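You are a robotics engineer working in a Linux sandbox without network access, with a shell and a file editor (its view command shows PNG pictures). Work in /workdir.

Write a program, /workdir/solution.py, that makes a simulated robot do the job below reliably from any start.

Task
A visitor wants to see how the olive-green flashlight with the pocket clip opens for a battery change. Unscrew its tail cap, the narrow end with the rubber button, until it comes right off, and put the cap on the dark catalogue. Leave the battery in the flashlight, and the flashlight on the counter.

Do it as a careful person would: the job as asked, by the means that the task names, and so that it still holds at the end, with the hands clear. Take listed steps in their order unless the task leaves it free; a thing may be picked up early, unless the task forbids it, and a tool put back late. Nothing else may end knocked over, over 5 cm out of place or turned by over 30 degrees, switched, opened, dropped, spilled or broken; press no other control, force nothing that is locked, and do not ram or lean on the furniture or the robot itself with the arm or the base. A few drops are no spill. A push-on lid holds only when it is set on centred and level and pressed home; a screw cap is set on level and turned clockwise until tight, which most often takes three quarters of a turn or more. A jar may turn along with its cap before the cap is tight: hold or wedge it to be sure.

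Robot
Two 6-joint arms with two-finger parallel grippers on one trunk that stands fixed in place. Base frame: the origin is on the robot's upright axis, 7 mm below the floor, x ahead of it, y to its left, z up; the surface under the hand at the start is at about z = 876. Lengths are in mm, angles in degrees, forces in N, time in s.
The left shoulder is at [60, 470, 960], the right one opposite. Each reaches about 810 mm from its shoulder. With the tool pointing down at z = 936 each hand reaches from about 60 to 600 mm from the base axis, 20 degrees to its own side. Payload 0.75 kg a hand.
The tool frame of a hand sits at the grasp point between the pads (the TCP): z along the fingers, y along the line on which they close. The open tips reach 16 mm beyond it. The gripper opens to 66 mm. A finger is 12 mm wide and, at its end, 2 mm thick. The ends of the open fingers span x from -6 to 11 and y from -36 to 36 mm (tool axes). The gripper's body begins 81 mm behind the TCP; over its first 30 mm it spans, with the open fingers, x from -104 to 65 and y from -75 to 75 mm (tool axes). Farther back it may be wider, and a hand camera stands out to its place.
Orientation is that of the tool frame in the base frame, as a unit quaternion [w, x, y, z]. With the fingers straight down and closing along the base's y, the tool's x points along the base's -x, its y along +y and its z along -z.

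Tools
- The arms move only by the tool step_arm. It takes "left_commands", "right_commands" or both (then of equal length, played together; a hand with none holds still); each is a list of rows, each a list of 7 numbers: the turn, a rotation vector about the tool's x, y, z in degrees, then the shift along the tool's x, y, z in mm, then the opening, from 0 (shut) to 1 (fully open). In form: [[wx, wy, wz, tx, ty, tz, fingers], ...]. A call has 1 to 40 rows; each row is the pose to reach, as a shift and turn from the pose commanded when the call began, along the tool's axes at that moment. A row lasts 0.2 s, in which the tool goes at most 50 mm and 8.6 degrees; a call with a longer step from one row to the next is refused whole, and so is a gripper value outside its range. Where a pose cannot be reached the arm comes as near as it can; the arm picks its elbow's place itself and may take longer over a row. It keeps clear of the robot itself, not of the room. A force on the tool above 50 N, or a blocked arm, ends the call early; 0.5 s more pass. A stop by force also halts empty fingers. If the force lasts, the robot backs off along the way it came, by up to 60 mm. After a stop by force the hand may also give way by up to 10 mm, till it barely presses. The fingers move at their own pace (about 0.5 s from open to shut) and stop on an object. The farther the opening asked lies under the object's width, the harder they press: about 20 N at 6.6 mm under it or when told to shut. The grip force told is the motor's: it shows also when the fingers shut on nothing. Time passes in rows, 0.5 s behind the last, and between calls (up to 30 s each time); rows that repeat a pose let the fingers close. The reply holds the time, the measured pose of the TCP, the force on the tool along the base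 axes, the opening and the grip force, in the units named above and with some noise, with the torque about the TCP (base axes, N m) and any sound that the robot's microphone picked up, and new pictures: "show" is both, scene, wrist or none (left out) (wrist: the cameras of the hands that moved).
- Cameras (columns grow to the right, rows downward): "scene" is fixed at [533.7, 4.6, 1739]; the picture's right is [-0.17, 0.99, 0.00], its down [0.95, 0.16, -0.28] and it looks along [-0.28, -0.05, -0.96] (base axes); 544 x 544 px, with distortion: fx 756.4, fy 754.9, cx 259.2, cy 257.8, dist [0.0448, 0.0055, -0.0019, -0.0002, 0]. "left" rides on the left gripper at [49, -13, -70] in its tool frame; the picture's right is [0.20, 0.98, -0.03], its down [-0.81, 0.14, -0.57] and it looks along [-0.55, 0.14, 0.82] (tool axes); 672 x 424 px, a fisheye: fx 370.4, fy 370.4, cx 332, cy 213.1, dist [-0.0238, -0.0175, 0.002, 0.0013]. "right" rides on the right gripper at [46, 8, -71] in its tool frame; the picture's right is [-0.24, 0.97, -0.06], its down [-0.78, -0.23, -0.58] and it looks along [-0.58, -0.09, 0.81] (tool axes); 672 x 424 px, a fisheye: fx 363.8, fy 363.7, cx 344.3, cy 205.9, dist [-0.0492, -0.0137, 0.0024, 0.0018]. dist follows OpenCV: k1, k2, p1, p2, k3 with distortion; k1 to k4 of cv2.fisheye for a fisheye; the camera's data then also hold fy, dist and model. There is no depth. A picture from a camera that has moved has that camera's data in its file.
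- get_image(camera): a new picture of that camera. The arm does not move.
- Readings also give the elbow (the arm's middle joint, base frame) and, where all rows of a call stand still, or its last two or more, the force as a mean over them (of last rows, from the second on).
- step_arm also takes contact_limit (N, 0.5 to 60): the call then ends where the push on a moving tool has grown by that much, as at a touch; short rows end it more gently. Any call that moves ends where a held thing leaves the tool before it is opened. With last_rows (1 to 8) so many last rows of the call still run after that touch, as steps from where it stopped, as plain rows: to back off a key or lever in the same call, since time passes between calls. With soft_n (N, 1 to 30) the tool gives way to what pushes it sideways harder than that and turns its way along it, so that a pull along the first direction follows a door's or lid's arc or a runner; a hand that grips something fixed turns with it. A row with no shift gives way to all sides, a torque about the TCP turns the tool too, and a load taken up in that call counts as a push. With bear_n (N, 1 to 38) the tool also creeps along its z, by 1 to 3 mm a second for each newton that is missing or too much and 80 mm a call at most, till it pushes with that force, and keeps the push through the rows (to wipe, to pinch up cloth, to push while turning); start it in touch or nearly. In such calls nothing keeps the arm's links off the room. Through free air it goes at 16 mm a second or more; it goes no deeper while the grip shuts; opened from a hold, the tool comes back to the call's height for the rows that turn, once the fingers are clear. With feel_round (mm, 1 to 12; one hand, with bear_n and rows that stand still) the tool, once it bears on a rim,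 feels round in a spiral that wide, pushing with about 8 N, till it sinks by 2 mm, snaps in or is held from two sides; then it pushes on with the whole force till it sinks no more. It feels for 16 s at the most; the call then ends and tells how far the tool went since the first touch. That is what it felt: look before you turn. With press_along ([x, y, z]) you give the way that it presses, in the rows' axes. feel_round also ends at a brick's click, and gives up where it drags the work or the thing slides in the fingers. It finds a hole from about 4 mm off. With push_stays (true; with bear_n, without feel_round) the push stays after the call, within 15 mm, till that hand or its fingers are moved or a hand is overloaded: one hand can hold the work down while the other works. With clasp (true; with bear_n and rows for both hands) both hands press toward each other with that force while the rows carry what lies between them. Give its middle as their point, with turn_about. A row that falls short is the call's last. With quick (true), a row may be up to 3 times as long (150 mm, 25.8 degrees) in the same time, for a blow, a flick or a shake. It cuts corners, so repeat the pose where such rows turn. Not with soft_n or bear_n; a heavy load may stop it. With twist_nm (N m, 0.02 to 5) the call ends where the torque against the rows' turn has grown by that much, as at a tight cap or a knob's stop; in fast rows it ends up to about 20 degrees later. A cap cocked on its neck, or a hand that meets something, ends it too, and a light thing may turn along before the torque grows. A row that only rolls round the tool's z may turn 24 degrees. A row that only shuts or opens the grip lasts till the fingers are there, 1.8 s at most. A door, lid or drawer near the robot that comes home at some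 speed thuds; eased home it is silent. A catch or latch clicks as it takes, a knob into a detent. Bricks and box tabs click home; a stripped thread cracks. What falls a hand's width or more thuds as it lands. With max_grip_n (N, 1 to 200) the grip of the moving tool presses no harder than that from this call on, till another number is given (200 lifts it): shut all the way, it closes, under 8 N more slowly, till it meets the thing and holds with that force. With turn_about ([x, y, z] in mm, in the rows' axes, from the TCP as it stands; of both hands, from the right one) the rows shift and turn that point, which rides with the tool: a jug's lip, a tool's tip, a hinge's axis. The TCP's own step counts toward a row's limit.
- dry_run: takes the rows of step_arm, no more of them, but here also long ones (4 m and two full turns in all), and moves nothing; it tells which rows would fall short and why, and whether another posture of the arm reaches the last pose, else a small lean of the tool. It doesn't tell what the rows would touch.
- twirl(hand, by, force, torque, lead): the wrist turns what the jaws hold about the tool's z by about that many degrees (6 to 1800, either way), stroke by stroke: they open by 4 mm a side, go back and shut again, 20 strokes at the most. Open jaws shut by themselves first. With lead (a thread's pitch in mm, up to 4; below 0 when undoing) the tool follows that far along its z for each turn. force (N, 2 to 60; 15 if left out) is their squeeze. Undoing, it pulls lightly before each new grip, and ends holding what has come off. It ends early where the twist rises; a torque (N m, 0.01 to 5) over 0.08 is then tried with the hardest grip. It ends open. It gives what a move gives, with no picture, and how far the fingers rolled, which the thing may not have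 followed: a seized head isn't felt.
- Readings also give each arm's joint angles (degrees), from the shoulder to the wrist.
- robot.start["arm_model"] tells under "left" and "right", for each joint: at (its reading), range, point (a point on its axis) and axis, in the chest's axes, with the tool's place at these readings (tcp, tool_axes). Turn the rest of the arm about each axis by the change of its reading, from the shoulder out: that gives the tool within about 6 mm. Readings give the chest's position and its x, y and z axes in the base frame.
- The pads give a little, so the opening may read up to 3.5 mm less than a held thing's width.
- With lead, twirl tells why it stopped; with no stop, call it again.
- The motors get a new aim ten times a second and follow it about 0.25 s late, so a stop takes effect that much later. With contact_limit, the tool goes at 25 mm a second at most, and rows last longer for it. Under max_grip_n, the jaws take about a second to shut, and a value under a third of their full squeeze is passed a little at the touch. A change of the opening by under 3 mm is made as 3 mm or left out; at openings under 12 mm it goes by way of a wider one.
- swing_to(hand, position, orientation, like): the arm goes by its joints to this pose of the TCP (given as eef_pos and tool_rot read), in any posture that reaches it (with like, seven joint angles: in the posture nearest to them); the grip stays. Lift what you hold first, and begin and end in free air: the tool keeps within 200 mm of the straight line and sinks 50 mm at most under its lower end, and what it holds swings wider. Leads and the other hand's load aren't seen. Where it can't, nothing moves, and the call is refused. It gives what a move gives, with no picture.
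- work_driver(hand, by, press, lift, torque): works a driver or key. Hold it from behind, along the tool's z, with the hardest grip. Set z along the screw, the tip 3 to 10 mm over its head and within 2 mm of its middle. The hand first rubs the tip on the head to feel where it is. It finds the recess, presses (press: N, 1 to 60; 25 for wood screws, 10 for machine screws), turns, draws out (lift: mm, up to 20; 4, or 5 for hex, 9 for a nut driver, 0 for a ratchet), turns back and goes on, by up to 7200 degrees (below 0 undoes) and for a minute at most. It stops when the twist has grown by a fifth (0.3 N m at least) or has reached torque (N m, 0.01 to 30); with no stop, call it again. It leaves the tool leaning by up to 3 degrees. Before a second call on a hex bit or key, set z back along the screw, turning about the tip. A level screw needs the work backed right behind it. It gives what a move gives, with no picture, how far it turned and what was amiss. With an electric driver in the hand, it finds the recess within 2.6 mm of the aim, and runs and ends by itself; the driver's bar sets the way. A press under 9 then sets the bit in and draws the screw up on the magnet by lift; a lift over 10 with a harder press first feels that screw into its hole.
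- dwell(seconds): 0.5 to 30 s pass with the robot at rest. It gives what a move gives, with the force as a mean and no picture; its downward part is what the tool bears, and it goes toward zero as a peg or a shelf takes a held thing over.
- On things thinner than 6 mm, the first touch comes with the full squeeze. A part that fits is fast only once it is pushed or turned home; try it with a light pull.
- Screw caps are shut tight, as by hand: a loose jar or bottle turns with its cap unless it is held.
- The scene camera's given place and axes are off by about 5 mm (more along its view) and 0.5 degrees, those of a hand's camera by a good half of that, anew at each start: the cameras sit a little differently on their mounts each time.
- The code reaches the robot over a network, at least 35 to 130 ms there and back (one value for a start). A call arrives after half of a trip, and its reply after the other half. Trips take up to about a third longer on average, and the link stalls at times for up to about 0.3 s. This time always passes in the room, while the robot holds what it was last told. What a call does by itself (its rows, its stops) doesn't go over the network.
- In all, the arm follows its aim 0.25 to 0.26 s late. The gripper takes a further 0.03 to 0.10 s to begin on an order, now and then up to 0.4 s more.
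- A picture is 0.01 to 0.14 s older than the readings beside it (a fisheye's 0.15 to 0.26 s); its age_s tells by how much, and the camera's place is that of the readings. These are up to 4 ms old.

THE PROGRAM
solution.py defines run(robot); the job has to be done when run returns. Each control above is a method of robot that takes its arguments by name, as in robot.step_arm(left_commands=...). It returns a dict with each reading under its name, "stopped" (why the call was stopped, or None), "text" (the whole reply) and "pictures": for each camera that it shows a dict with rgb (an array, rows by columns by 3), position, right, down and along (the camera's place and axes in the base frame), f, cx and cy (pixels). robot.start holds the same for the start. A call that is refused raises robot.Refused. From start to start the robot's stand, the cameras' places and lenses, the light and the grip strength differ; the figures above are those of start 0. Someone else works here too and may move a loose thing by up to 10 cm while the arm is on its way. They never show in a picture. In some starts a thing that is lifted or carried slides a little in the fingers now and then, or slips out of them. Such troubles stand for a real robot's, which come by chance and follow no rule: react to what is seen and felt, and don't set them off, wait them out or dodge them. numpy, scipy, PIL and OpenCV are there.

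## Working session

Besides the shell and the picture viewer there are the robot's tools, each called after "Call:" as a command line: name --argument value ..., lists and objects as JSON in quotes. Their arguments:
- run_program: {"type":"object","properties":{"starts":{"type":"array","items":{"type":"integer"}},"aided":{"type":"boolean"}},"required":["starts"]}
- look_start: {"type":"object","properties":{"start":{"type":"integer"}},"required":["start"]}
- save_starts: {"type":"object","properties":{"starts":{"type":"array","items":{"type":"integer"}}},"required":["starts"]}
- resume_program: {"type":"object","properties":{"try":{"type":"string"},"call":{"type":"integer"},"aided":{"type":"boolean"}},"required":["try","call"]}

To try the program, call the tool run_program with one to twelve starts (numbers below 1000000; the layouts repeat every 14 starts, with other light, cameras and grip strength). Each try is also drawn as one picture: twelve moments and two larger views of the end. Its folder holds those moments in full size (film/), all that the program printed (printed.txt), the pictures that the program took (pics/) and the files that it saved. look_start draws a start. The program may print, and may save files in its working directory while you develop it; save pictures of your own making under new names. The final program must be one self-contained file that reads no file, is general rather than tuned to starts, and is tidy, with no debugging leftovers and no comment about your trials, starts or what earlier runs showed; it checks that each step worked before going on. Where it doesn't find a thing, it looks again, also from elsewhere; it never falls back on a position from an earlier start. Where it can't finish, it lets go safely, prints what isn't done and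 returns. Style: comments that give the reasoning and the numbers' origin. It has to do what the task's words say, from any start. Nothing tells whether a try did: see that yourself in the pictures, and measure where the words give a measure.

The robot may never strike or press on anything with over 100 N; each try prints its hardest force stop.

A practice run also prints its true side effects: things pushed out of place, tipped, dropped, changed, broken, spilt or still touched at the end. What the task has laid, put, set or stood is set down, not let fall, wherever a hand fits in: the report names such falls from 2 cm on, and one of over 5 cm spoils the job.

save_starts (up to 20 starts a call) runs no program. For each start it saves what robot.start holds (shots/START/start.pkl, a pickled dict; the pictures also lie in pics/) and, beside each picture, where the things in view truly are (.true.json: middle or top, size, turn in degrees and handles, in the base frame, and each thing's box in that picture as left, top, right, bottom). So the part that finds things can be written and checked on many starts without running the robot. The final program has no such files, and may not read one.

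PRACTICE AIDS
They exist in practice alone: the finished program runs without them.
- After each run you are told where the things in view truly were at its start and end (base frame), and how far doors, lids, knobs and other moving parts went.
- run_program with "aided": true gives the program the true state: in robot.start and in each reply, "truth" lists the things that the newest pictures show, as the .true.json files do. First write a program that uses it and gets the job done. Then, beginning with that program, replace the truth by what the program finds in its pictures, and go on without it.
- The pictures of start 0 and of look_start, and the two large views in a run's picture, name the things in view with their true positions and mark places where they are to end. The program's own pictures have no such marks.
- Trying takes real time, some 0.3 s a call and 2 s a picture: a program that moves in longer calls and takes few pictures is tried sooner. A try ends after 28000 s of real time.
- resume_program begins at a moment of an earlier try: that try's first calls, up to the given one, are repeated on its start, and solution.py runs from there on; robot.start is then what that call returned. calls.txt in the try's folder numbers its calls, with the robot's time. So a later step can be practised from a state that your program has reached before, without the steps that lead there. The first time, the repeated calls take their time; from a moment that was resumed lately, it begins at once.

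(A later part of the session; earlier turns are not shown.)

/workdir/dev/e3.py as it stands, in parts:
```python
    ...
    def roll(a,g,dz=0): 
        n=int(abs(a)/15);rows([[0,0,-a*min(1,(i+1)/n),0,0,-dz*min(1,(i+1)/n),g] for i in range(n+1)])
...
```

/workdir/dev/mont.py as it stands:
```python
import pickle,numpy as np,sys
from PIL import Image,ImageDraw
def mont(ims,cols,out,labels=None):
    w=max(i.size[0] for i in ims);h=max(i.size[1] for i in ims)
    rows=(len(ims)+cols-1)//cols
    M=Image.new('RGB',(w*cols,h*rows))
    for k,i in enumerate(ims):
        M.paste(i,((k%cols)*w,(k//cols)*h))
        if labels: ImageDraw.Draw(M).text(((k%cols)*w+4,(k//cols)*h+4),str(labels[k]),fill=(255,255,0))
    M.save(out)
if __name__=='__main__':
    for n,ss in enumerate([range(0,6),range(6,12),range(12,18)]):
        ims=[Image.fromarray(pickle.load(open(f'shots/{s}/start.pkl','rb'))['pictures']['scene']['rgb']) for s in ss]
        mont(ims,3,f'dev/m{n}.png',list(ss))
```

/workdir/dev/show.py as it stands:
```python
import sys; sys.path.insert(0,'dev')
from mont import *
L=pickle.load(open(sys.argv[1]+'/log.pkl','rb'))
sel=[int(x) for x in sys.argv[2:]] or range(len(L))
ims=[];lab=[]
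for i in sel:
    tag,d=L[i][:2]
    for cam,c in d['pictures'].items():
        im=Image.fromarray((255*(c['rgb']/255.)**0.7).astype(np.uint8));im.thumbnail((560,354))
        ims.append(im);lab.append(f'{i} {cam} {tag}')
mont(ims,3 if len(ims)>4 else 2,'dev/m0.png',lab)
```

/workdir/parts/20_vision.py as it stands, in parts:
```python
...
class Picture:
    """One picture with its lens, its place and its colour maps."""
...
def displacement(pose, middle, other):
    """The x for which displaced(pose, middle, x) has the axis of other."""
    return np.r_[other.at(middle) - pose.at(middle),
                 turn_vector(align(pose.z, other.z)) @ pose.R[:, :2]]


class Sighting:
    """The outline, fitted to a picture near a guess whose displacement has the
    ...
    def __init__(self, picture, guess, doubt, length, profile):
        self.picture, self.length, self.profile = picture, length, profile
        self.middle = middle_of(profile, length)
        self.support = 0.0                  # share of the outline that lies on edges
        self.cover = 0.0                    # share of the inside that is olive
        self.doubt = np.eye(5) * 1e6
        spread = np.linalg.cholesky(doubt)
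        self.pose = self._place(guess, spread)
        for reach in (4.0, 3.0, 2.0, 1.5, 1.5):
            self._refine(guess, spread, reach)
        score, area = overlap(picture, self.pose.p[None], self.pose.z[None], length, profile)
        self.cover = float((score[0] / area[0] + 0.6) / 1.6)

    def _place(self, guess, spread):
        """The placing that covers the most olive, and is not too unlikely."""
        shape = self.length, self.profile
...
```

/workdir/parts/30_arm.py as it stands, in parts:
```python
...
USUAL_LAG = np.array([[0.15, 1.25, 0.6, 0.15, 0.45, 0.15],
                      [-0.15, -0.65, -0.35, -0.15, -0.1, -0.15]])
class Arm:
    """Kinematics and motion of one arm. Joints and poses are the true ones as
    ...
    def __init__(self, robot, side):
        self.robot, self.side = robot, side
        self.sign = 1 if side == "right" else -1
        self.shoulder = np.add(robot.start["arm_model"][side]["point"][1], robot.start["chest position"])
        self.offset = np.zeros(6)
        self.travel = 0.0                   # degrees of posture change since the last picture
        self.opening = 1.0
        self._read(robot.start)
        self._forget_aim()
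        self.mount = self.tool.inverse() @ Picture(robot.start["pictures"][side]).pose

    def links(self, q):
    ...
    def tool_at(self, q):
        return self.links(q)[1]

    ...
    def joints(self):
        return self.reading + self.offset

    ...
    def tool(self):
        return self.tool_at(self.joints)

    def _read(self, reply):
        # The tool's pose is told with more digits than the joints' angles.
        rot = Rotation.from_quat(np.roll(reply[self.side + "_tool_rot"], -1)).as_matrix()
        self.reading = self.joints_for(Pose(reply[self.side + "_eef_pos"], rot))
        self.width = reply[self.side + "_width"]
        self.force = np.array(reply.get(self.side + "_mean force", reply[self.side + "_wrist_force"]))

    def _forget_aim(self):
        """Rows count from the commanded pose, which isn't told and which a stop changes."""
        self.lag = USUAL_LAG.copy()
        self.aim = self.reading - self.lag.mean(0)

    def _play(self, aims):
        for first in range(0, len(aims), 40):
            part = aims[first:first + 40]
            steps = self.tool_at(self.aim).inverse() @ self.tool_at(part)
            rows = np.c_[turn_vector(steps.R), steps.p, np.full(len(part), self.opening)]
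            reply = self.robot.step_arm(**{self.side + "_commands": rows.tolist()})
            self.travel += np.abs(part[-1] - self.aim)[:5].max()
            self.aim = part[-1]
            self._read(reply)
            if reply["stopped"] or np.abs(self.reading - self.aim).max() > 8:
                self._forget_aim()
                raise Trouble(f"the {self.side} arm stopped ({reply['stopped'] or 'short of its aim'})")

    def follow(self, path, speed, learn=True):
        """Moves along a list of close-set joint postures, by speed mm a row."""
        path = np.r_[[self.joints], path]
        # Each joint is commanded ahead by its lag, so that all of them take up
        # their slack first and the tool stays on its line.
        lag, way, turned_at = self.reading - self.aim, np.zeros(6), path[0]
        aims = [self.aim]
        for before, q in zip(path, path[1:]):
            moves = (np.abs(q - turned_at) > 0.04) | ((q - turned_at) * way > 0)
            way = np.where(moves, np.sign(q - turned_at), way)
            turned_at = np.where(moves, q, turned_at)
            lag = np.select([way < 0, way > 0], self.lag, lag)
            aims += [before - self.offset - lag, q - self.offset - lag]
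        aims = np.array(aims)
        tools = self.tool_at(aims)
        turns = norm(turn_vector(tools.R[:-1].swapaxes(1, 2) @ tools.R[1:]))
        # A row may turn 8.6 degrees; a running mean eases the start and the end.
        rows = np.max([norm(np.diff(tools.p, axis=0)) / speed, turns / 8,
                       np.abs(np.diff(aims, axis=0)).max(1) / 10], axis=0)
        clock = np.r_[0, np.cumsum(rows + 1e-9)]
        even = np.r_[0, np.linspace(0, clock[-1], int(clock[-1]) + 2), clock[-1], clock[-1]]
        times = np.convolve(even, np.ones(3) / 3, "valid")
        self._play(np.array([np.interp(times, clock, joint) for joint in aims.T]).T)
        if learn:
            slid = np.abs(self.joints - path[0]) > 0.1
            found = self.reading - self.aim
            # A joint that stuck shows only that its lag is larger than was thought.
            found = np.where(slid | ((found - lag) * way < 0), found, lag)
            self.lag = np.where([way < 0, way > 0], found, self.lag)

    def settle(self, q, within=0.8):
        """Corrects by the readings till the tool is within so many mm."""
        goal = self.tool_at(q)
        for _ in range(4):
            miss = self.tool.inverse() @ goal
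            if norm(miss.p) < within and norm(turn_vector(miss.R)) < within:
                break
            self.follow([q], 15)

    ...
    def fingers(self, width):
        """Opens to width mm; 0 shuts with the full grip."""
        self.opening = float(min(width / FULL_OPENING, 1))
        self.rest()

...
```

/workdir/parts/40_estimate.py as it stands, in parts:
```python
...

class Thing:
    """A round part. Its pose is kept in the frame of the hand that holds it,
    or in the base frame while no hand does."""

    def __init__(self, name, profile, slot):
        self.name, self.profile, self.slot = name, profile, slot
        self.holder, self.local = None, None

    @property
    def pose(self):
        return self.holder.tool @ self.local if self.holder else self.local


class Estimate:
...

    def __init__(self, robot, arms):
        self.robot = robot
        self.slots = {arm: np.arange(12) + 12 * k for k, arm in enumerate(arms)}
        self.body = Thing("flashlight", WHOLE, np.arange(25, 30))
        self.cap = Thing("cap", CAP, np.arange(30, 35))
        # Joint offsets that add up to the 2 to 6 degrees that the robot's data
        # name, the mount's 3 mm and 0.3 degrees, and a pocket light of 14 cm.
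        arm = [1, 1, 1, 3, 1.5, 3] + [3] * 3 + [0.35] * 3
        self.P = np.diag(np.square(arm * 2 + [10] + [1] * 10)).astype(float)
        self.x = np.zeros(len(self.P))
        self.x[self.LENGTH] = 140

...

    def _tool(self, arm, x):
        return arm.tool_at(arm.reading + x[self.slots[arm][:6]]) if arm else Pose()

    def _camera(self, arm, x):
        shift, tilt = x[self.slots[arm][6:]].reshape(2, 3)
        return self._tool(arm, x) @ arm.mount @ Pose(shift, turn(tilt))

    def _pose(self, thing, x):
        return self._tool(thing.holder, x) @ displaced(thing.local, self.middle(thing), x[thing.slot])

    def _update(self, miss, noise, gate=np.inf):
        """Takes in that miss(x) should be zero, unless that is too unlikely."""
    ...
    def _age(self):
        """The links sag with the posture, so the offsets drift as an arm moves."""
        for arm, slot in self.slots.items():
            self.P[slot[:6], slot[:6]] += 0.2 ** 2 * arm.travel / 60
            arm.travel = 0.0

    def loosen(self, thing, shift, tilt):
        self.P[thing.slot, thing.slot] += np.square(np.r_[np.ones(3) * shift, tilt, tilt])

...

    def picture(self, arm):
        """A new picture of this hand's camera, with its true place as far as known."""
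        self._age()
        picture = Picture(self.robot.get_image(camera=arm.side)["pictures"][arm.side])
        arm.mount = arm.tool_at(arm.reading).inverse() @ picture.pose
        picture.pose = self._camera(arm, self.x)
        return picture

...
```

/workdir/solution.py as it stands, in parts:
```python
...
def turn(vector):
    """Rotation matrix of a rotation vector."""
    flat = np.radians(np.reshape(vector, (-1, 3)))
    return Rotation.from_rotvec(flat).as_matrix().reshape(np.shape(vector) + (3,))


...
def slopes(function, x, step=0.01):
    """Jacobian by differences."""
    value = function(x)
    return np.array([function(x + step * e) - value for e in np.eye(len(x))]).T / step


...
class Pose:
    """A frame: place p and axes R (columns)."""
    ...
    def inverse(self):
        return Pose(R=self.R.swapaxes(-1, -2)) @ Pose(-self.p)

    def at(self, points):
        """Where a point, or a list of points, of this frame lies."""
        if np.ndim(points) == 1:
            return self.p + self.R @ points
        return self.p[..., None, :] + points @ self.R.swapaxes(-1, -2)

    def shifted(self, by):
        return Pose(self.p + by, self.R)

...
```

Call:
run_program --starts '[3,5]' --aided true

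```text
start 3: the program ran to its end; ended at 41 s after 24 calls; force stops 0; side effects: none; picture: runs/014_start3/film.png
truly, at the start (base frame, mm): slim clip flashlight middle [598.0, 116.0, 1050.0], turned -8.0 degrees; lid middle [620.0, 293.0, 1212.0], turned 159.0 degrees; water bottle middle [620.0, 293.0, 1102.0], turned 159.0 degrees; battery tester middle [663.0, -611.0, 1038.0], turned -50.0 degrees; tester contact arm middle [704.0, -577.0, 1131.0], turned to -0.0 degrees (shut 0.0, open 100.0)
truly, at the end (base frame, mm): slim clip flashlight middle [598.0, 116.0, 1050.0], turned -8.0 degrees; lid middle [620.0, 293.0, 1212.0], turned 159.0 degrees; tester contact arm middle [704.0, -577.0, 1131.0], turned to -0.0 degrees (shut 0.0, open 100.0); water bottle middle [620.0, 293.0, 1102.0], turned 159.0 degrees
truly, parts that move: tester contact arm turns from 0 (shut) to 100 (open) degrees: -0 at the start, -0 to -0 on the way, -0 at the end; finch flashlight tail switch slides from 0 (shut) to 3 (open) mm: -0 at the start, -0 to -0 on the way, -0 at the end

start 5: the program ran to its end; ended at 44 s after 24 calls; force stops 0; side effects: none; picture: runs/014_start5/film.png
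truly, at the start (base frame, mm): slim clip flashlight middle [147.0, -842.0, 1050.0], turned -77.0 degrees; finch flashlight tail switch middle [147.0, -842.0, 1140.0], slid to -0.0 (shut 0.0, open 3.0); tail cap middle [147.0, -842.0, 1125.0], turned -77.0 degrees; finch flashlight pocket clip middle [133.0, -846.0, 1080.0], turned to -0.0 degrees (shut 0.0, open 6.0); lid middle [277.0, -779.0, 1212.0], turned 12.0 degrees; lid middle [267.0, -645.0, 1212.0], turned 127.0 degrees; water bottle middle [277.0, -779.0, 1102.0], turned 12.0 degrees; water bottle middle [267.0, -645.0, 1102.0], turned 127.0 degrees; bound catalogue middle [-49.0, -829.0, 994.0], turned -174.0 degrees; tumbler middle [-292.0, -789.0, 1037.0], turned -79.0 degrees; spec card middle [163.0, -1109.0, 1028.0], turned -172.0 degrees
truly, at the end (base frame, mm): slim clip flashlight middle [147.0, -842.0, 1050.0], turned -77.0 degrees; lid middle [267.0, -645.0, 1212.0], turned 127.0 degrees; lid middle [277.0, -779.0, 1212.0], turned 12.0 degrees; water bottle middle [267.0, -645.0, 1102.0], turned 127.0 degrees
truly, parts that move: finch flashlight tail switch slides from 0 (shut) to 3 (open) mm: -0 at the start, -0 to -0 on the way, -0 at the end; finch flashlight pocket clip turns from 0 (shut) to 6 (open) degrees: -0 at the start, -0 to -0 on the way, -0 at the end
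```

```bash
cd /workdir; cat runs/012_start*/dbg.txt; python3 dev/show.py runs/012_start5
```

```text
cat: 'runs/012_start*/dbg.txt': No such file or directory
Traceback (most recent call last):
  File "/workdir/dev/show.py", line 3, in <module>
    L=pickle.load(open(sys.argv[1]+'/log.pkl','rb'))
                  ~~~~^^^^^^^^^^^^^^^^^^^^^^^^^^^^^
FileNotFoundError: [Errno 2] No such file or directory: 'runs/012_start5/log.pkl'
```

View /workdir/dev/m0.png

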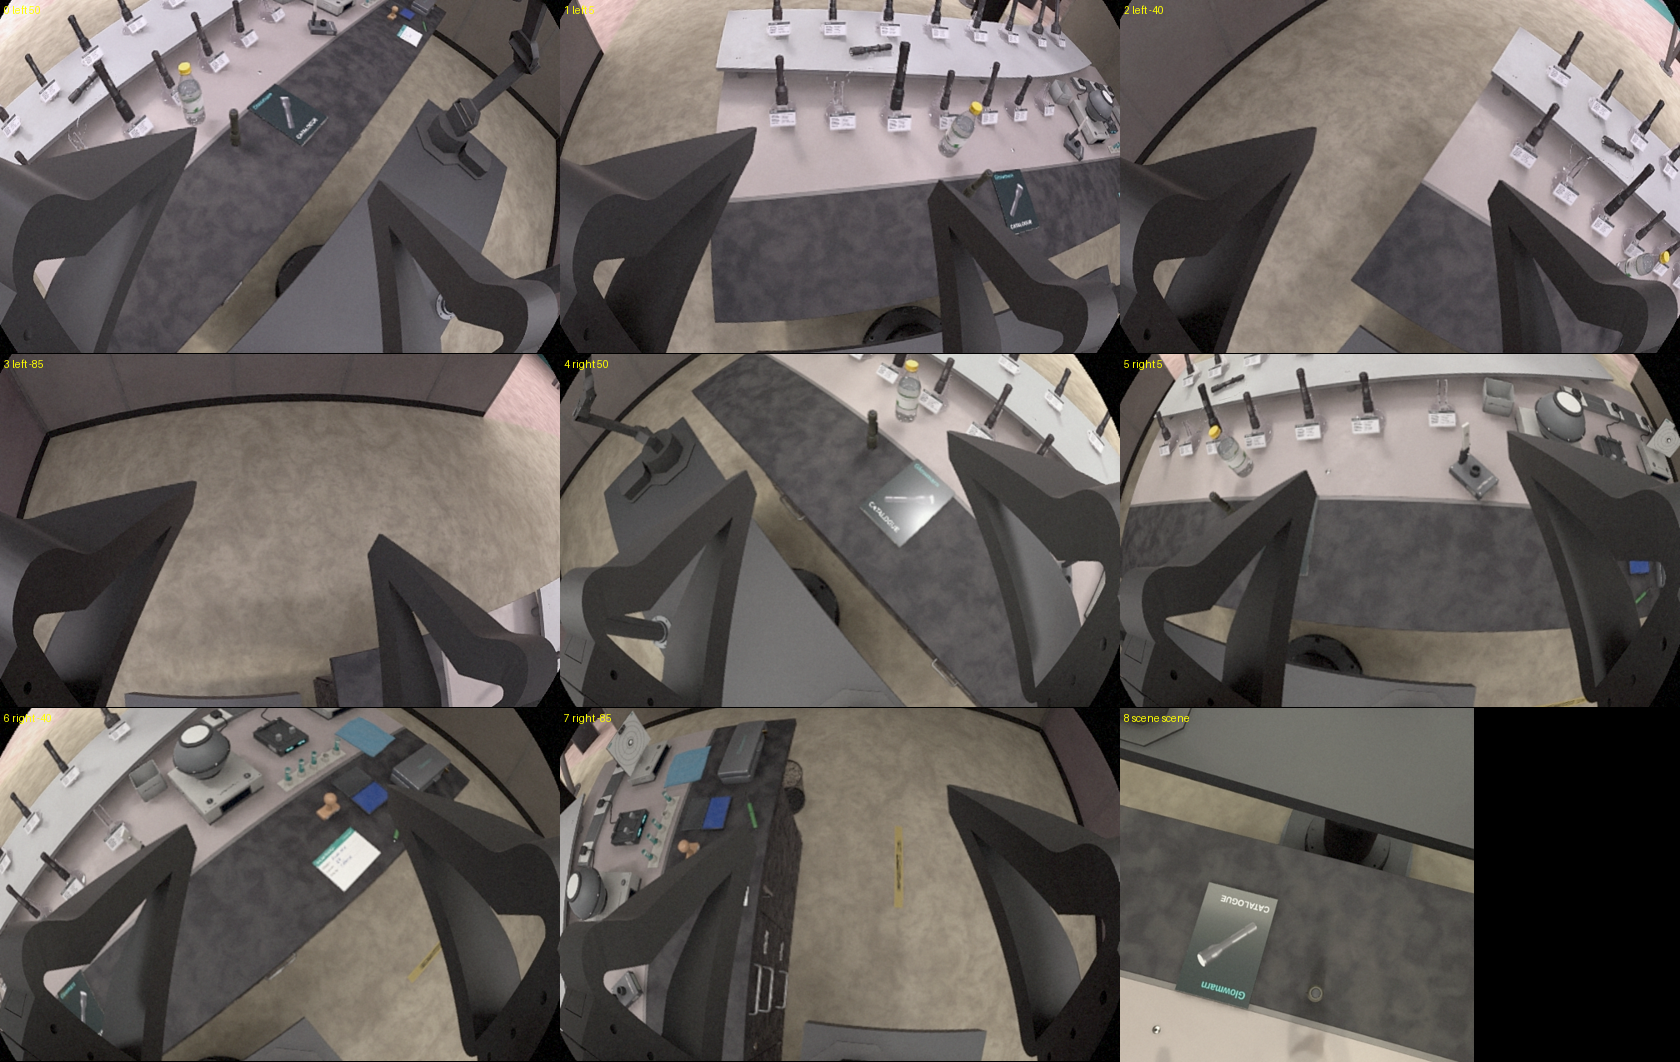

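```bash
cd /workdir && cat runs/014_start*/dbg.txt; python3 dev/show.py runs/014_start5 6 7 8
```

```text
swing [ 0. -0.  0.  0.  0. -0.]
left [  0.09 -15.    50.     0.    90.     0.  ] err [-0.1   0.5  -0.79  0.26  0.36 -0.25] lag [-0.1  -0.15 -0.19  0.11  0.81 -0.1 ]
left [ 50. -15.  50.   0.  90. 168.] err [ 1.45 -0.2  -0.13 -1.44 -0.32 -0.01] lag [ 1.3   1.05 -0.48 -1.29  0.49 -0.16]
right [  0.02 -15.    50.     0.    90.     0.  ] err [-0.36  0.49  0.31  0.22 -0.06 -0.09] lag [-0.36 -0.16  0.91  0.37  0.39 -0.24]
right [ 50. -15.  50.   0.  90. 168.] err [-0.03 -0.15 -0.39 -0.44  0.29 -0.19] lag [-0.18  1.1   0.52 -0.07  0.19 -0.43]
left [ 50. -15.  50.   0.  90. 168.] err [ 1.   -0.22  0.46 -1.26 -0.09  0.38] lag [ 1.15 -0.37 -0.03 -1.15 -0.19  0.22]
left [  5. -15.  50.   0.  90. 168.] err [-0.52  0.06  0.42  0.67  0.43  0.16] lag [ 0.63 -0.31  0.24 -0.48  0.23  0.06]
left [-40. -15.  50.   0.  90. 168.] err [-1.38 -0.21 -0.04  2.47 -0.1  -0.39] lag [-0.75  0.84  0.2   1.19  0.39 -0.33]
left [-85. -15.  50.   0.  90. 168.] err [-0.77  0.39 -0.41  0.67  0.16 -0.2 ] lag [-1.53  0.08 -0.44  1.85  0.39 -0.36]
left [  0. -15.  50.   0.  90. 168.] err [-1.96 -0.46  0.51 -1.46 -0.16  0.36] lag [-0.66  0.38  0.07  0.4   0.23 -0.  ]
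right [ 50. -15.  50.   0.  90. 168.] err [ 0.15 -0.2   0.86  0.14 -0.45  0.43] lag [-0.03 -0.35  0.51 -0.01 -0.07 -0.  ]
right [  5. -15.  50.   0.  90. 168.] err [-0.22  0.77 -0.45  0.51  0.3  -0.29] lag [-0.07  0.42  0.07  0.44  0.49 -0.14]
right [-40. -15.  50.   0.  90. 168.] err [ 0.05  0.09 -0.53 -0.12  0.39  0.06] lag [-0.02  1.19 -0.02  0.31  0.32  0.05]
right [-85. -15.  50.   0.  90. 168.] err [ 0.35  0.1  -0.24 -0.03  0.24  0.2 ] lag [ 0.33  1.29 -0.27 -0.04  0.56  0.05]
right [  0. -15.  50.   0.  90. 168.] err [-0.47 -0.95  0.48  0.41 -0.38 -0.07] lag [-0.65  0.34  0.21  0.37  0.18 -0.02]
swing [ 0.  0. -0.  0.  0.  0.]
left [  0.19 -15.    50.     0.    90.     0.  ] err [ 0.64 -0.05 -0.13 -0.47  0.16  0.32] lag [ 0.64 -0.7   0.47 -0.62  0.61  0.47]
left [ 50. -15.  50.   0.  90. 168.] err [ 1.44  0.23  0.75 -0.65 -0.59  0.28] lag [ 1.29 -0.48  0.4  -1.27  0.02  0.13]
right [-88.6 -15.   50.    0.   90.    0. ] err [-0.24  0.3  -0.53  0.41  0.47 -0.18] lag [-0.24  1.55  0.07  0.41  0.92 -0.33]
right [ 50. -15.  50.   0.  90. 168.] err [-0.22 -0.77  0.38 -0.09 -0.57  0.19] lag [-0.37  0.79  0.03  0.06  0.34 -0.14]
left [ 50. -15.  50.   0.  90. 168.] err [ 1.74 -0.17 -0.03 -0.37  0.06  0.11] lag [ 1.89  1.08  0.44 -1.64 -0.04  0.58]
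left [  5. -15.  50.   0.  90. 168.] err [-1.12  0.71 -0.42  1.2   0.12 -0.45] lag [ 0.76  0.24  0.02 -0.44  0.14  0.13]
left [-40. -15.  50.   0.  90. 168.] err [-2.1  -0.22 -0.34  1.38 -0.17 -0.55] lag [-1.34  0.86  0.07  1.53 -0.03 -0.42]
left [-85. -15.  50.   0.  90. 168.] err [-0.28 -0.05 -0.31  0.29  0.61 -0.16] lag [-1.62  0.19 -0.24  1.82  0.58 -0.58]
left [  0. -15.  50.   0.  90. 168.] err [-1.53  0.32  0.11 -1.7   0.35  0.44] lag [-0.24  0.52 -0.13  0.12  0.32 -0.14]
right [ 50. -15.  50.   0.  90. 168.] err [ 0.1   0.18  0.49  0.16 -0.24 -0.19] lag [-0.27 -0.47  0.56  0.01 -0.34 -0.04]
right [  5. -15.  50.   0.  90. 168.] err [ 0.06 -0.06  0.13  0.3   0.29 -0.14] lag [ 0.21  0.73  0.69  0.36 -0.05 -0.29]
right [-40. -15.  50.   0.  90. 168.] err [ 0.15  0.24 -0.01 -0.36 -0.17  0.29] lag [ 0.36 -0.23  0.68  0.01  0.18  0.01]
right [-85. -15.  50.   0.  90. 168.] err [-0.29  0.18 -0.03  0.15  0.16 -0.07] lag [ 0.06  0.91  0.65  0.16  0.11 -0.11]
right [  0. -15.  50.   0.  90. 168.] err [ 0.16 -0.29  0.17  0.   -0.31  0.24] lag [-0.11  0.62  0.82  0.01 -0.13  0.25]
```

View /workdir/dev/m0.png

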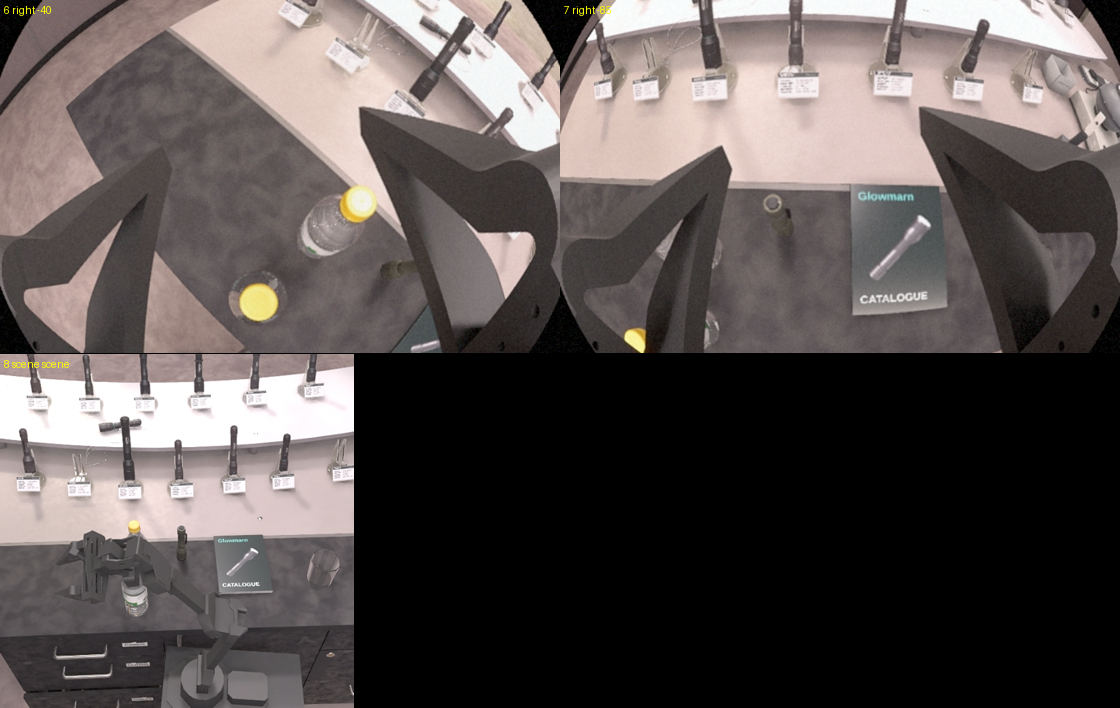

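```bash
cd /workdir && python3 - <<'E'
s=open('parts/30_arm.py').read()
old=s[s.index("    def _forget_aim(self):"):s.index("    def _play(self")]
new='''    def _anchor(self):
        """Rows count from the commanded pose, which isn't told and which a stop
        changes. A swing to where the tool already is makes it known again."""
        self.aim, self.lag = self.reading.copy(), USUAL_LAG.copy()
        here = self.tool_at(self.reading)
        try:
            self._read(self.robot.swing_to(
                hand=self.side, position=here.p.tolist(), like=np.insert(self.reading, 2, 0).tolist(),
                orientation=np.roll(Rotation.from_matrix(here.R).as_quat(), 1).tolist()))
        except self.robot.Refused:
            self.aim -= self.lag.mean(0)

'''
s=s.replace(old,new).replace("self._forget_aim()","self._anchor()")
old=s[s.index("        if learn:\n"):s.index("    def settle(")]
new='''        if learn:
            found = self.reading - self.aim
            went = (self.joints - path[0]) * way
            # A joint that stuck shows only that its lag is larger than was thought.
            telling = (went > max(0.1, 0.05 * np.abs(went).max())) | ((found - lag) * way < 0)
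            self.lag = np.where([way < 0, way > 0] & telling, found, self.lag)

'''
s=s.replace(old,new)
s=s.replace('''        self.mount = self.tool.inverse() @ Picture(robot.start["pictures"][side]).pose
''','')
open('parts/30_arm.py','w').write(s)

s=open('parts/40_estimate.py').read()
old=s[s.index("    def _tool(self"):s.index("    def _pose(self")]
new='''    def _tool(self, arm, x):
        return arm.tool_at(arm.reading + x[self.slots[arm][:6]]) if arm else Pose()

    def _camera(self, view, x):
        offset, shift, tilt = np.split(x[self.slots[view.arm]], [6, 9])
        return view.arm.tool_at(view.reading + offset) @ view.mount @ Pose(shift, turn(tilt))

'''
s=s.replace(old,new)
old=s[s.index("    def picture(self"):]
new='''    def locate(self, view):
        """Gives the view its camera's true place, as far as that is known by now."""
        self._age()
        view.pose = self._camera(view, self.x)
        return view

    def see(self, thing, view):
        """Finds the thing near where it is thought to be, and learns from that."""
        self.locate(view)
        length, middle = self.length, self.middle(thing)

        def miss(x, seen):
            # A longer flashlight farther off would give the same picture.
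            near = self._camera(view, x).inverse() @ self._pose(thing, x)
            near = near.shifted(near.at(middle) * (length / x[self.LENGTH] - 1))
            return displacement(seen, middle, view.pose @ near)

        guess = thing.pose
        effect = slopes(lambda x: miss(x, guess), self.x)
        sighting = Sighting(view, guess, effect @ self.P @ effect.T + np.eye(5), length, thing.profile)
        return sighting.sound and self._update(lambda x: miss(x, sighting.pose), sighting.doubt, gate=25)

    def look(self, thing, view):
        """Like see, but in case of need also as if the thing had slid."""
        self._age()
        for shift, tilt in ((0, 0), (4, 4), (12, 12)):
            before = self.P.copy()
            self.loosen(thing, shift, tilt)
            if self.see(thing, view):
                return True
            self.P = before
        return False


'''
s=s.replace(old,new)
s=s.replace('''class Thing:''','''class View(Picture):
    """A new picture of a hand's camera, with the posture in which it was taken."""

    def __init__(self, arm):
        super().__init__(arm.robot.get_image(camera=arm.side)["pictures"][arm.side])
        self.arm, self.reading = arm, arm.reading
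        self.mount = arm.tool_at(arm.reading).inverse() @ self.pose


class Thing:''')
s=s.replace('''    def __init__(self, robot, arms):
        self.robot = robot
''','''    def __init__(self, arms):
''')
open('parts/40_estimate.py','w').write(s)

s=open('parts/20_vision.py').read()
s=s.replace('''        self.cover = float((score[0] / area[0] + 0.6) / 1.6)
''','''        self.cover = float((score[0] / area[0] + 0.6) / 1.6)
        # A true fit has 60 to 90 % of its outline on edges, less behind fingers.
        self.sound = self.support > 0.42 and self.cover > 0.45
''')
open('parts/20_vision.py','w').write(s)
E
cat > dev/e7.py <<'E'
import pickle
def run(robot):
    arms=[Arm(robot,s) for s in('left','right')]
    log=[]
    def go(a,q):
        q=np.array(q,float);a.follow(np.linspace(a.joints,q,30)[1:],40)
    def snap(tag,cam):
        log.append((tag,robot.get_image(camera=cam),{a.side:a.reading for a in arms}))
    for a in arms:
        w0=a.joints[0]
        go(a,[w0,-15,50,0,90,0])
        for az in np.arange(55,min(-36,w0-30),-30)[::-1]:
            go(a,[az,-15,50,0,90,165]);snap(f'{az}',a.side)
    snap('scene','scene')
    pickle.dump(log,open('log.pkl','wb'))
E
cat parts/[1-4]*.py dev/e7.py > solution.py; python3 -c "import solution"
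```

```text
(no output)
```

Call:
run_program --starts '[14,15,16,17,18,19,20,22,9,10,11,12]' --aided true

```text
start 14: the program ran to its end; ended at 33 s after 21 calls; force stops 0; side effects: none; picture: runs/015_start14/film.png
truly, at the start (base frame, mm): slim clip flashlight middle [490.0, -43.0, 929.0], turned -14.0 degrees; finch flashlight tail switch middle [490.0, -43.0, 1008.0], slid to -0.0 (shut 0.0, open 2.0); tail cap middle [490.0, -43.0, 995.0], turned -14.0 degrees; finch flashlight pocket clip middle [487.0, -55.0, 956.0], turned to -0.0 degrees (shut 0.0, open 6.0); bound catalogue middle [437.0, -221.0, 880.0], turned -93.0 degrees; lid middle [502.0, -461.0, 1071.0], turned -103.0 degrees; lid middle [638.0, -368.0, 1071.0], turned -58.0 degrees; water bottle middle [502.0, -461.0, 975.0], turned -103.0 degrees; water bottle middle [638.0, -368.0, 975.0], turned -58.0 degrees
truly, at the end (base frame, mm): slim clip flashlight middle [490.0, -43.0, 929.0], turned -14.0 degrees
truly, parts that move: finch flashlight tail switch slides from 0 (shut) to 2 (open) mm: -0 at the start, -0 to -0 on the way, -0 at the end; finch flashlight pocket clip turns from 0 (shut) to 6 (open) degrees: -0 at the start, -0 to -0 on the way, -0 at the end

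start 15: the program ran to its end; ended at 37 s after 21 calls; force stops 0; side effects: none; picture: runs/015_start15/film.png
truly, at the start (base frame, mm): slim clip flashlight middle [578.0, 30.0, 921.0], turned 9.0 degrees; finch flashlight tail switch middle [578.0, 30.0, 1000.0], slid to -0.0 (shut 0.0, open 2.0); tail cap middle [578.0, 30.0, 987.0], turned 9.0 degrees; bound catalogue middle [536.0, -143.0, 871.0], turned -87.0 degrees; finch flashlight pocket clip middle [580.0, 17.0, 948.0], turned to -0.0 degrees (shut 0.0, open 6.0); lid middle [586.0, -335.0, 1063.0], turned -152.0 degrees; water bottle middle [586.0, -335.0, 967.0], turned -152.0 degrees
truly, at the end (base frame, mm): slim clip flashlight middle [578.0, 30.0, 921.0], turned 9.0 degrees
truly, parts that move: finch flashlight tail switch slides from 0 (shut) to 2 (open) mm: -0 at the start, -0 to -0 on the way, -0 at the end; finch flashlight pocket clip turns from 0 (shut) to 6 (open) degrees: -0 at the start, -0 to -0 on the way, -0 at the end

start 16: the program ran to its end; ended at 36 s after 25 calls; force stops 0; side effects: none; picture: runs/015_start16/film.png
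truly, at the start (base frame, mm): slim clip flashlight middle [118.0, 836.0, 1024.0], turned 82.0 degrees; lid middle [-37.0, 815.0, 1182.0], turned 130.0 degrees; finch flashlight tail switch middle [118.0, 836.0, 1112.0], slid to -0.0 (shut 0.0, open 3.0); tail cap middle [118.0, 836.0, 1097.0], turned 82.0 degrees; water bottle middle [-37.0, 815.0, 1075.0], turned 130.0 degrees; finch flashlight pocket clip middle [132.0, 834.0, 1054.0], turned to -0.0 degrees (shut 0.0, open 6.0); bound catalogue middle [286.0, 776.0, 969.0], turned -6.0 degrees; spec card middle [140.0, 1088.0, 1002.0], turned -4.0 degrees; spec card middle [-40.0, 1107.0, 1002.0], turned -5.0 degrees; slim fluted flashlight middle [139.0, 1156.0, 1063.0], turned -4.0 degrees
truly, at the end (base frame, mm): slim clip flashlight middle [118.0, 836.0, 1024.0], turned 82.0 degrees
truly, parts that move: finch flashlight tail switch slides from 0 (shut) to 3 (open) mm: -0 at the start, -0 to -0 on the way, -0 at the end; finch flashlight pocket clip turns from 0 (shut) to 6 (open) degrees: -0 at the start, -0 to -0 on the way, -0 at the end

start 17: the program ran to its end; ended at 32 s after 21 calls; force stops 0; side effects: none; picture: runs/015_start17/film.png
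truly, at the start (base frame, mm): slim clip flashlight middle [598.0, 116.0, 1050.0], turned -8.0 degrees; finch flashlight tail switch middle [598.0, 116.0, 1139.0], slid to -0.0 (shut 0.0, open 3.0); tail cap middle [598.0, 116.0, 1124.0], turned -8.0 degrees; lid middle [620.0, 293.0, 1212.0], turned 159.0 degrees; finch flashlight pocket clip middle [596.0, 102.0, 1080.0], turned to -0.0 degrees (shut 0.0, open 6.0); water bottle middle [620.0, 293.0, 1102.0], turned 159.0 degrees; battery tester middle [663.0, -611.0, 1038.0], turned -50.0 degrees; tester contact arm middle [704.0, -577.0, 1131.0], turned to -0.0 degrees (shut 0.0, open 100.0); bound catalogue middle [530.0, -80.0, 993.0], turned -97.0 degrees
truly, at the end (base frame, mm): slim clip flashlight middle [598.0, 116.0, 1050.0], turned -8.0 degrees; lid middle [620.0, 293.0, 1212.0], turned 159.0 degrees; finch flashlight tail switch middle [598.0, 116.0, 1139.0], slid to -0.0 (shut 0.0, open 3.0); tail cap middle [598.0, 116.0, 1124.0], turned -8.0 degrees
truly, parts that move: finch flashlight tail switch slides from 0 (shut) to 3 (open) mm: -0 at the start, -0 to -0 on the way, -0 at the end; finch flashlight pocket clip turns from 0 (shut) to 6 (open) degrees: -0 at the start, -0 to -0 on the way, -0 at the end; tester contact arm turns from 0 (shut) to 100 (open) degrees: -0 at the start, -0 to -0 on the way, -0 at the end

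start 18: the program ran to its end; ended at 33 s after 21 calls; force stops 0; side effects: none; picture: runs/015_start18/film.png
truly, at the start (base frame, mm): slim clip flashlight middle [421.0, 761.0, 1055.0], turned 60.0 degrees
truly, at the end (base frame, mm): slim clip flashlight middle [421.0, 761.0, 1055.0], turned 60.0 degrees
truly, parts that move: finch flashlight tail switch slides from 0 (shut) to 3 (open) mm: -0 at the start, -0 to -0 on the way, -0 at the end; finch flashlight pocket clip turns from 0 (shut) to 6 (open) degrees: -0 at the start, -0 to -0 on the way, -0 at the end

start 19: the program ran to its end; ended at 37 s after 25 calls; force stops 0; side effects: none; picture: runs/015_start19/film.png
truly, at the start (base frame, mm): slim clip flashlight middle [147.0, -842.0, 1050.0], turned -77.0 degrees; tail cap middle [147.0, -842.0, 1125.0], turned -77.0 degrees; lid middle [277.0, -779.0, 1212.0], turned 12.0 degrees; lid middle [267.0, -645.0, 1212.0], turned 127.0 degrees; water bottle middle [277.0, -779.0, 1102.0], turned 12.0 degrees; water bottle middle [267.0, -645.0, 1102.0], turned 127.0 degrees; bound catalogue middle [-49.0, -829.0, 994.0], turned -174.0 degrees; tumbler middle [-292.0, -789.0, 1037.0], turned -79.0 degrees; spec card middle [163.0, -1109.0, 1028.0], turned -172.0 degrees
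truly, at the end (base frame, mm): slim clip flashlight middle [147.0, -842.0, 1050.0], turned -77.0 degrees
truly, parts that move: finch flashlight tail switch slides from 0 (shut) to 3 (open) mm: -0 at the start, -0 to -0 on the way, -0 at the end; finch flashlight pocket clip turns from 0 (shut) to 6 (open) degrees: -0 at the start, -0 to -0 on the way, -0 at the end

start 20: the program ran to its end; ended at 31 s after 21 calls; force stops 0; side effects: none; picture: runs/015_start20/film.png
truly, at the start (base frame, mm): slim clip flashlight middle [530.0, 505.0, 1056.0], turned -16.0 degrees; order card middle [356.0, -550.0, 996.0], turned -86.0 degrees; rubber stamp middle [493.0, -614.0, 1037.0], turned -90.0 degrees; finch flashlight tail switch middle [530.0, 505.0, 1146.0], slid to -0.0 (shut 0.0, open 3.0); tail cap middle [530.0, 505.0, 1131.0], turned -16.0 degrees; finch flashlight pocket clip middle [527.0, 491.0, 1087.0], turned to -0.0 degrees (shut 0.0, open 6.0); bound catalogue middle [495.0, 321.0, 1000.0], turned -90.0 degrees; pen middle [334.0, -762.0, 1001.0], turned -65.0 degrees; ink pad middle [444.0, -752.0, 1003.0], turned -90.0 degrees; ink pad lid middle [519.0, -752.0, 1006.0], turned to 180.0 degrees (shut 0.0, open 180.0); battery middle [647.0, -598.0, 1036.0], turned 180.0 degrees; mug middle [372.0, 682.0, 1046.0], turned -127.0 degrees; battery middle [647.0, -651.0, 1036.0], turned 180.0 degrees; lumen meter zero key middle [711.0, -499.0, 1063.0], slid to -0.0 (shut 0.0, open 2.0); lumen meter power key middle [711.0, -368.0, 1063.0], slid to -0.0 (shut 0.0, open 2.0); battery middle [647.0, -704.0, 1036.0], turned 180.0 degrees
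truly, at the end (base frame, mm): slim clip flashlight middle [530.0, 505.0, 1056.0], turned -16.0 degrees
truly, parts that move: finch flashlight tail switch slides from 0 (shut) to 3 (open) mm: -0 at the start, -0 to -0 on the way, -0 at the end; finch flashlight pocket clip turns from 0 (shut) to 6 (open) degrees: -0 at the start, -0 to -0 on the way, -0 at the end; ink pad lid turns from 0 (shut) to 180 (open) degrees: 180 at the start, 180 to 180 on the way, 180 at the end; lumen meter zero key slides from 0 (shut) to 2 (open) mm: -0 at the start, -0 to -0 on the way, -0 at the end; lumen meter power key slides from 0 (shut) to 2 (open) mm: -0 at the start, -0 to -0 on the way, -0 at the end

start 22: the program ran to its end; ended at 37 s after 25 calls; force stops 0; side effects: none; picture: runs/015_start22/film.png
truly, at the start (base frame, mm): slim clip flashlight middle [155.0, -844.0, 1045.0], turned -101.0 degrees; finch flashlight tail switch middle [155.0, -844.0, 1133.0], slid to -0.0 (shut 0.0, open 3.0); tail cap middle [155.0, -844.0, 1118.0], turned -101.0 degrees; finch flashlight pocket clip middle [141.0, -842.0, 1075.0], turned to -0.0 degrees (shut 0.0, open 6.0); bound catalogue middle [-43.0, -812.0, 989.0], turned -176.0 degrees; tumbler middle [234.0, -666.0, 1032.0], turned 144.0 degrees; spec card middle [159.0, -1094.0, 1023.0], turned -173.0 degrees; spec card middle [-25.0, -1125.0, 1023.0], turned -172.0 degrees
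truly, at the end (base frame, mm): slim clip flashlight middle [155.0, -844.0, 1045.0], turned -101.0 degrees
truly, parts that move: finch flashlight tail switch slides from 0 (shut) to 3 (open) mm: -0 at the start, -0 to -0 on the way, -0 at the end; finch flashlight pocket clip turns from 0 (shut) to 6 (open) degrees: -0 at the start, -0 to -0 on the way, -0 at the end

start 9: the program ran to its end; ended at 32 s after 21 calls; force stops 0; side effects: none; picture: runs/015_start9/film.png
truly, at the start (base frame, mm): slim clip flashlight middle [542.0, -502.0, 1056.0], turned -11.0 degrees; finch flashlight tail switch middle [542.0, -502.0, 1145.0], slid to -0.0 (shut 0.0, open 3.0); tail cap middle [542.0, -502.0, 1130.0], turned -11.0 degrees; tumbler middle [621.0, -396.0, 1043.0], turned -133.0 degrees
truly, at the end (base frame, mm): slim clip flashlight middle [542.0, -502.0, 1056.0], turned -11.0 degrees
truly, parts that move: finch flashlight tail switch slides from 0 (shut) to 3 (open) mm: -0 at the start, -0 to -0 on the way, -0 at the end; finch flashlight pocket clip turns from 0 (shut) to 6 (open) degrees: -0 at the start, -0 to -0 on the way, -0 at the end

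start 10: the program ran to its end; ended at 33 s after 21 calls; force stops 0; side effects: none; picture: runs/015_start10/film.png
truly, at the start (base frame, mm): slim clip flashlight middle [498.0, 46.0, 925.0], turned -8.0 degrees; finch flashlight tail switch middle [498.0, 46.0, 1003.0], slid to -0.0 (shut 0.0, open 2.0); tail cap middle [498.0, 46.0, 990.0], turned -8.0 degrees; bound catalogue middle [469.0, -130.0, 876.0], turned -86.0 degrees; lid middle [654.0, 127.0, 1065.0], turned 115.0 degrees; water bottle middle [654.0, 127.0, 970.0], turned 115.0 degrees; lid middle [655.0, -311.0, 1065.0], turned 60.0 degrees
truly, at the end (base frame, mm): slim clip flashlight middle [498.0, 46.0, 925.0], turned -8.0 degrees
truly, parts that move: finch flashlight tail switch slides from 0 (shut) to 2 (open) mm: -0 at the start, -0 to -0 on the way, -0 at the end

start 11: the program ran to its end; ended at 36 s after 21 calls; force stops 0; side effects: none; picture: runs/015_start11/film.png
truly, at the start (base frame, mm): slim clip flashlight middle [565.0, 4.0, 954.0], turned -11.0 degrees; finch flashlight tail switch middle [565.0, 4.0, 1034.0], slid to -0.0 (shut 0.0, open 2.0); tail cap middle [565.0, 4.0, 1021.0], turned -11.0 degrees; finch flashlight pocket clip middle [562.0, -9.0, 981.0], turned to -0.0 degrees (shut 0.0, open 6.0); bound catalogue middle [524.0, -159.0, 903.0], turned -89.0 degrees; lid middle [704.0, 18.0, 1099.0], turned -161.0 degrees; water bottle middle [571.0, -384.0, 1000.0], turned -82.0 degrees
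truly, at the end (base frame, mm): slim clip flashlight middle [565.0, 4.0, 954.0], turned -11.0 degrees
truly, parts that move: finch flashlight tail switch slides from 0 (shut) to 2 (open) mm: -0 at the start, -0 to -0 on the way, -0 at the end; finch flashlight pocket clip turns from 0 (shut) to 6 (open) degrees: -0 at the start, -0 to -0 on the way, -0 at the end

start 12: the program ran to its end; ended at 34 s after 21 calls; force stops 0; side effects: none; picture: runs/015_start12/film.png
truly, at the start (base frame, mm): slim clip flashlight middle [547.0, -66.0, 953.0], turned -23.0 degrees; finch flashlight tail switch middle [547.0, -66.0, 1034.0], slid to -0.0 (shut 0.0, open 2.0); bound catalogue middle [481.0, -227.0, 902.0], turned -96.0 degrees; tail cap middle [547.0, -66.0, 1021.0], turned -23.0 degrees; lid middle [508.0, -493.0, 1099.0], turned -63.0 degrees; water bottle middle [508.0, -493.0, 1000.0], turned -63.0 degrees; lid middle [685.0, -68.0, 1099.0], turned 80.0 degrees
truly, at the end (base frame, mm): slim clip flashlight middle [547.0, -66.0, 953.0], turned -23.0 degrees
truly, parts that move: finch flashlight tail switch slides from 0 (shut) to 2 (open) mm: -0 at the start, -0 to -0 on the way, -0 at the end
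```

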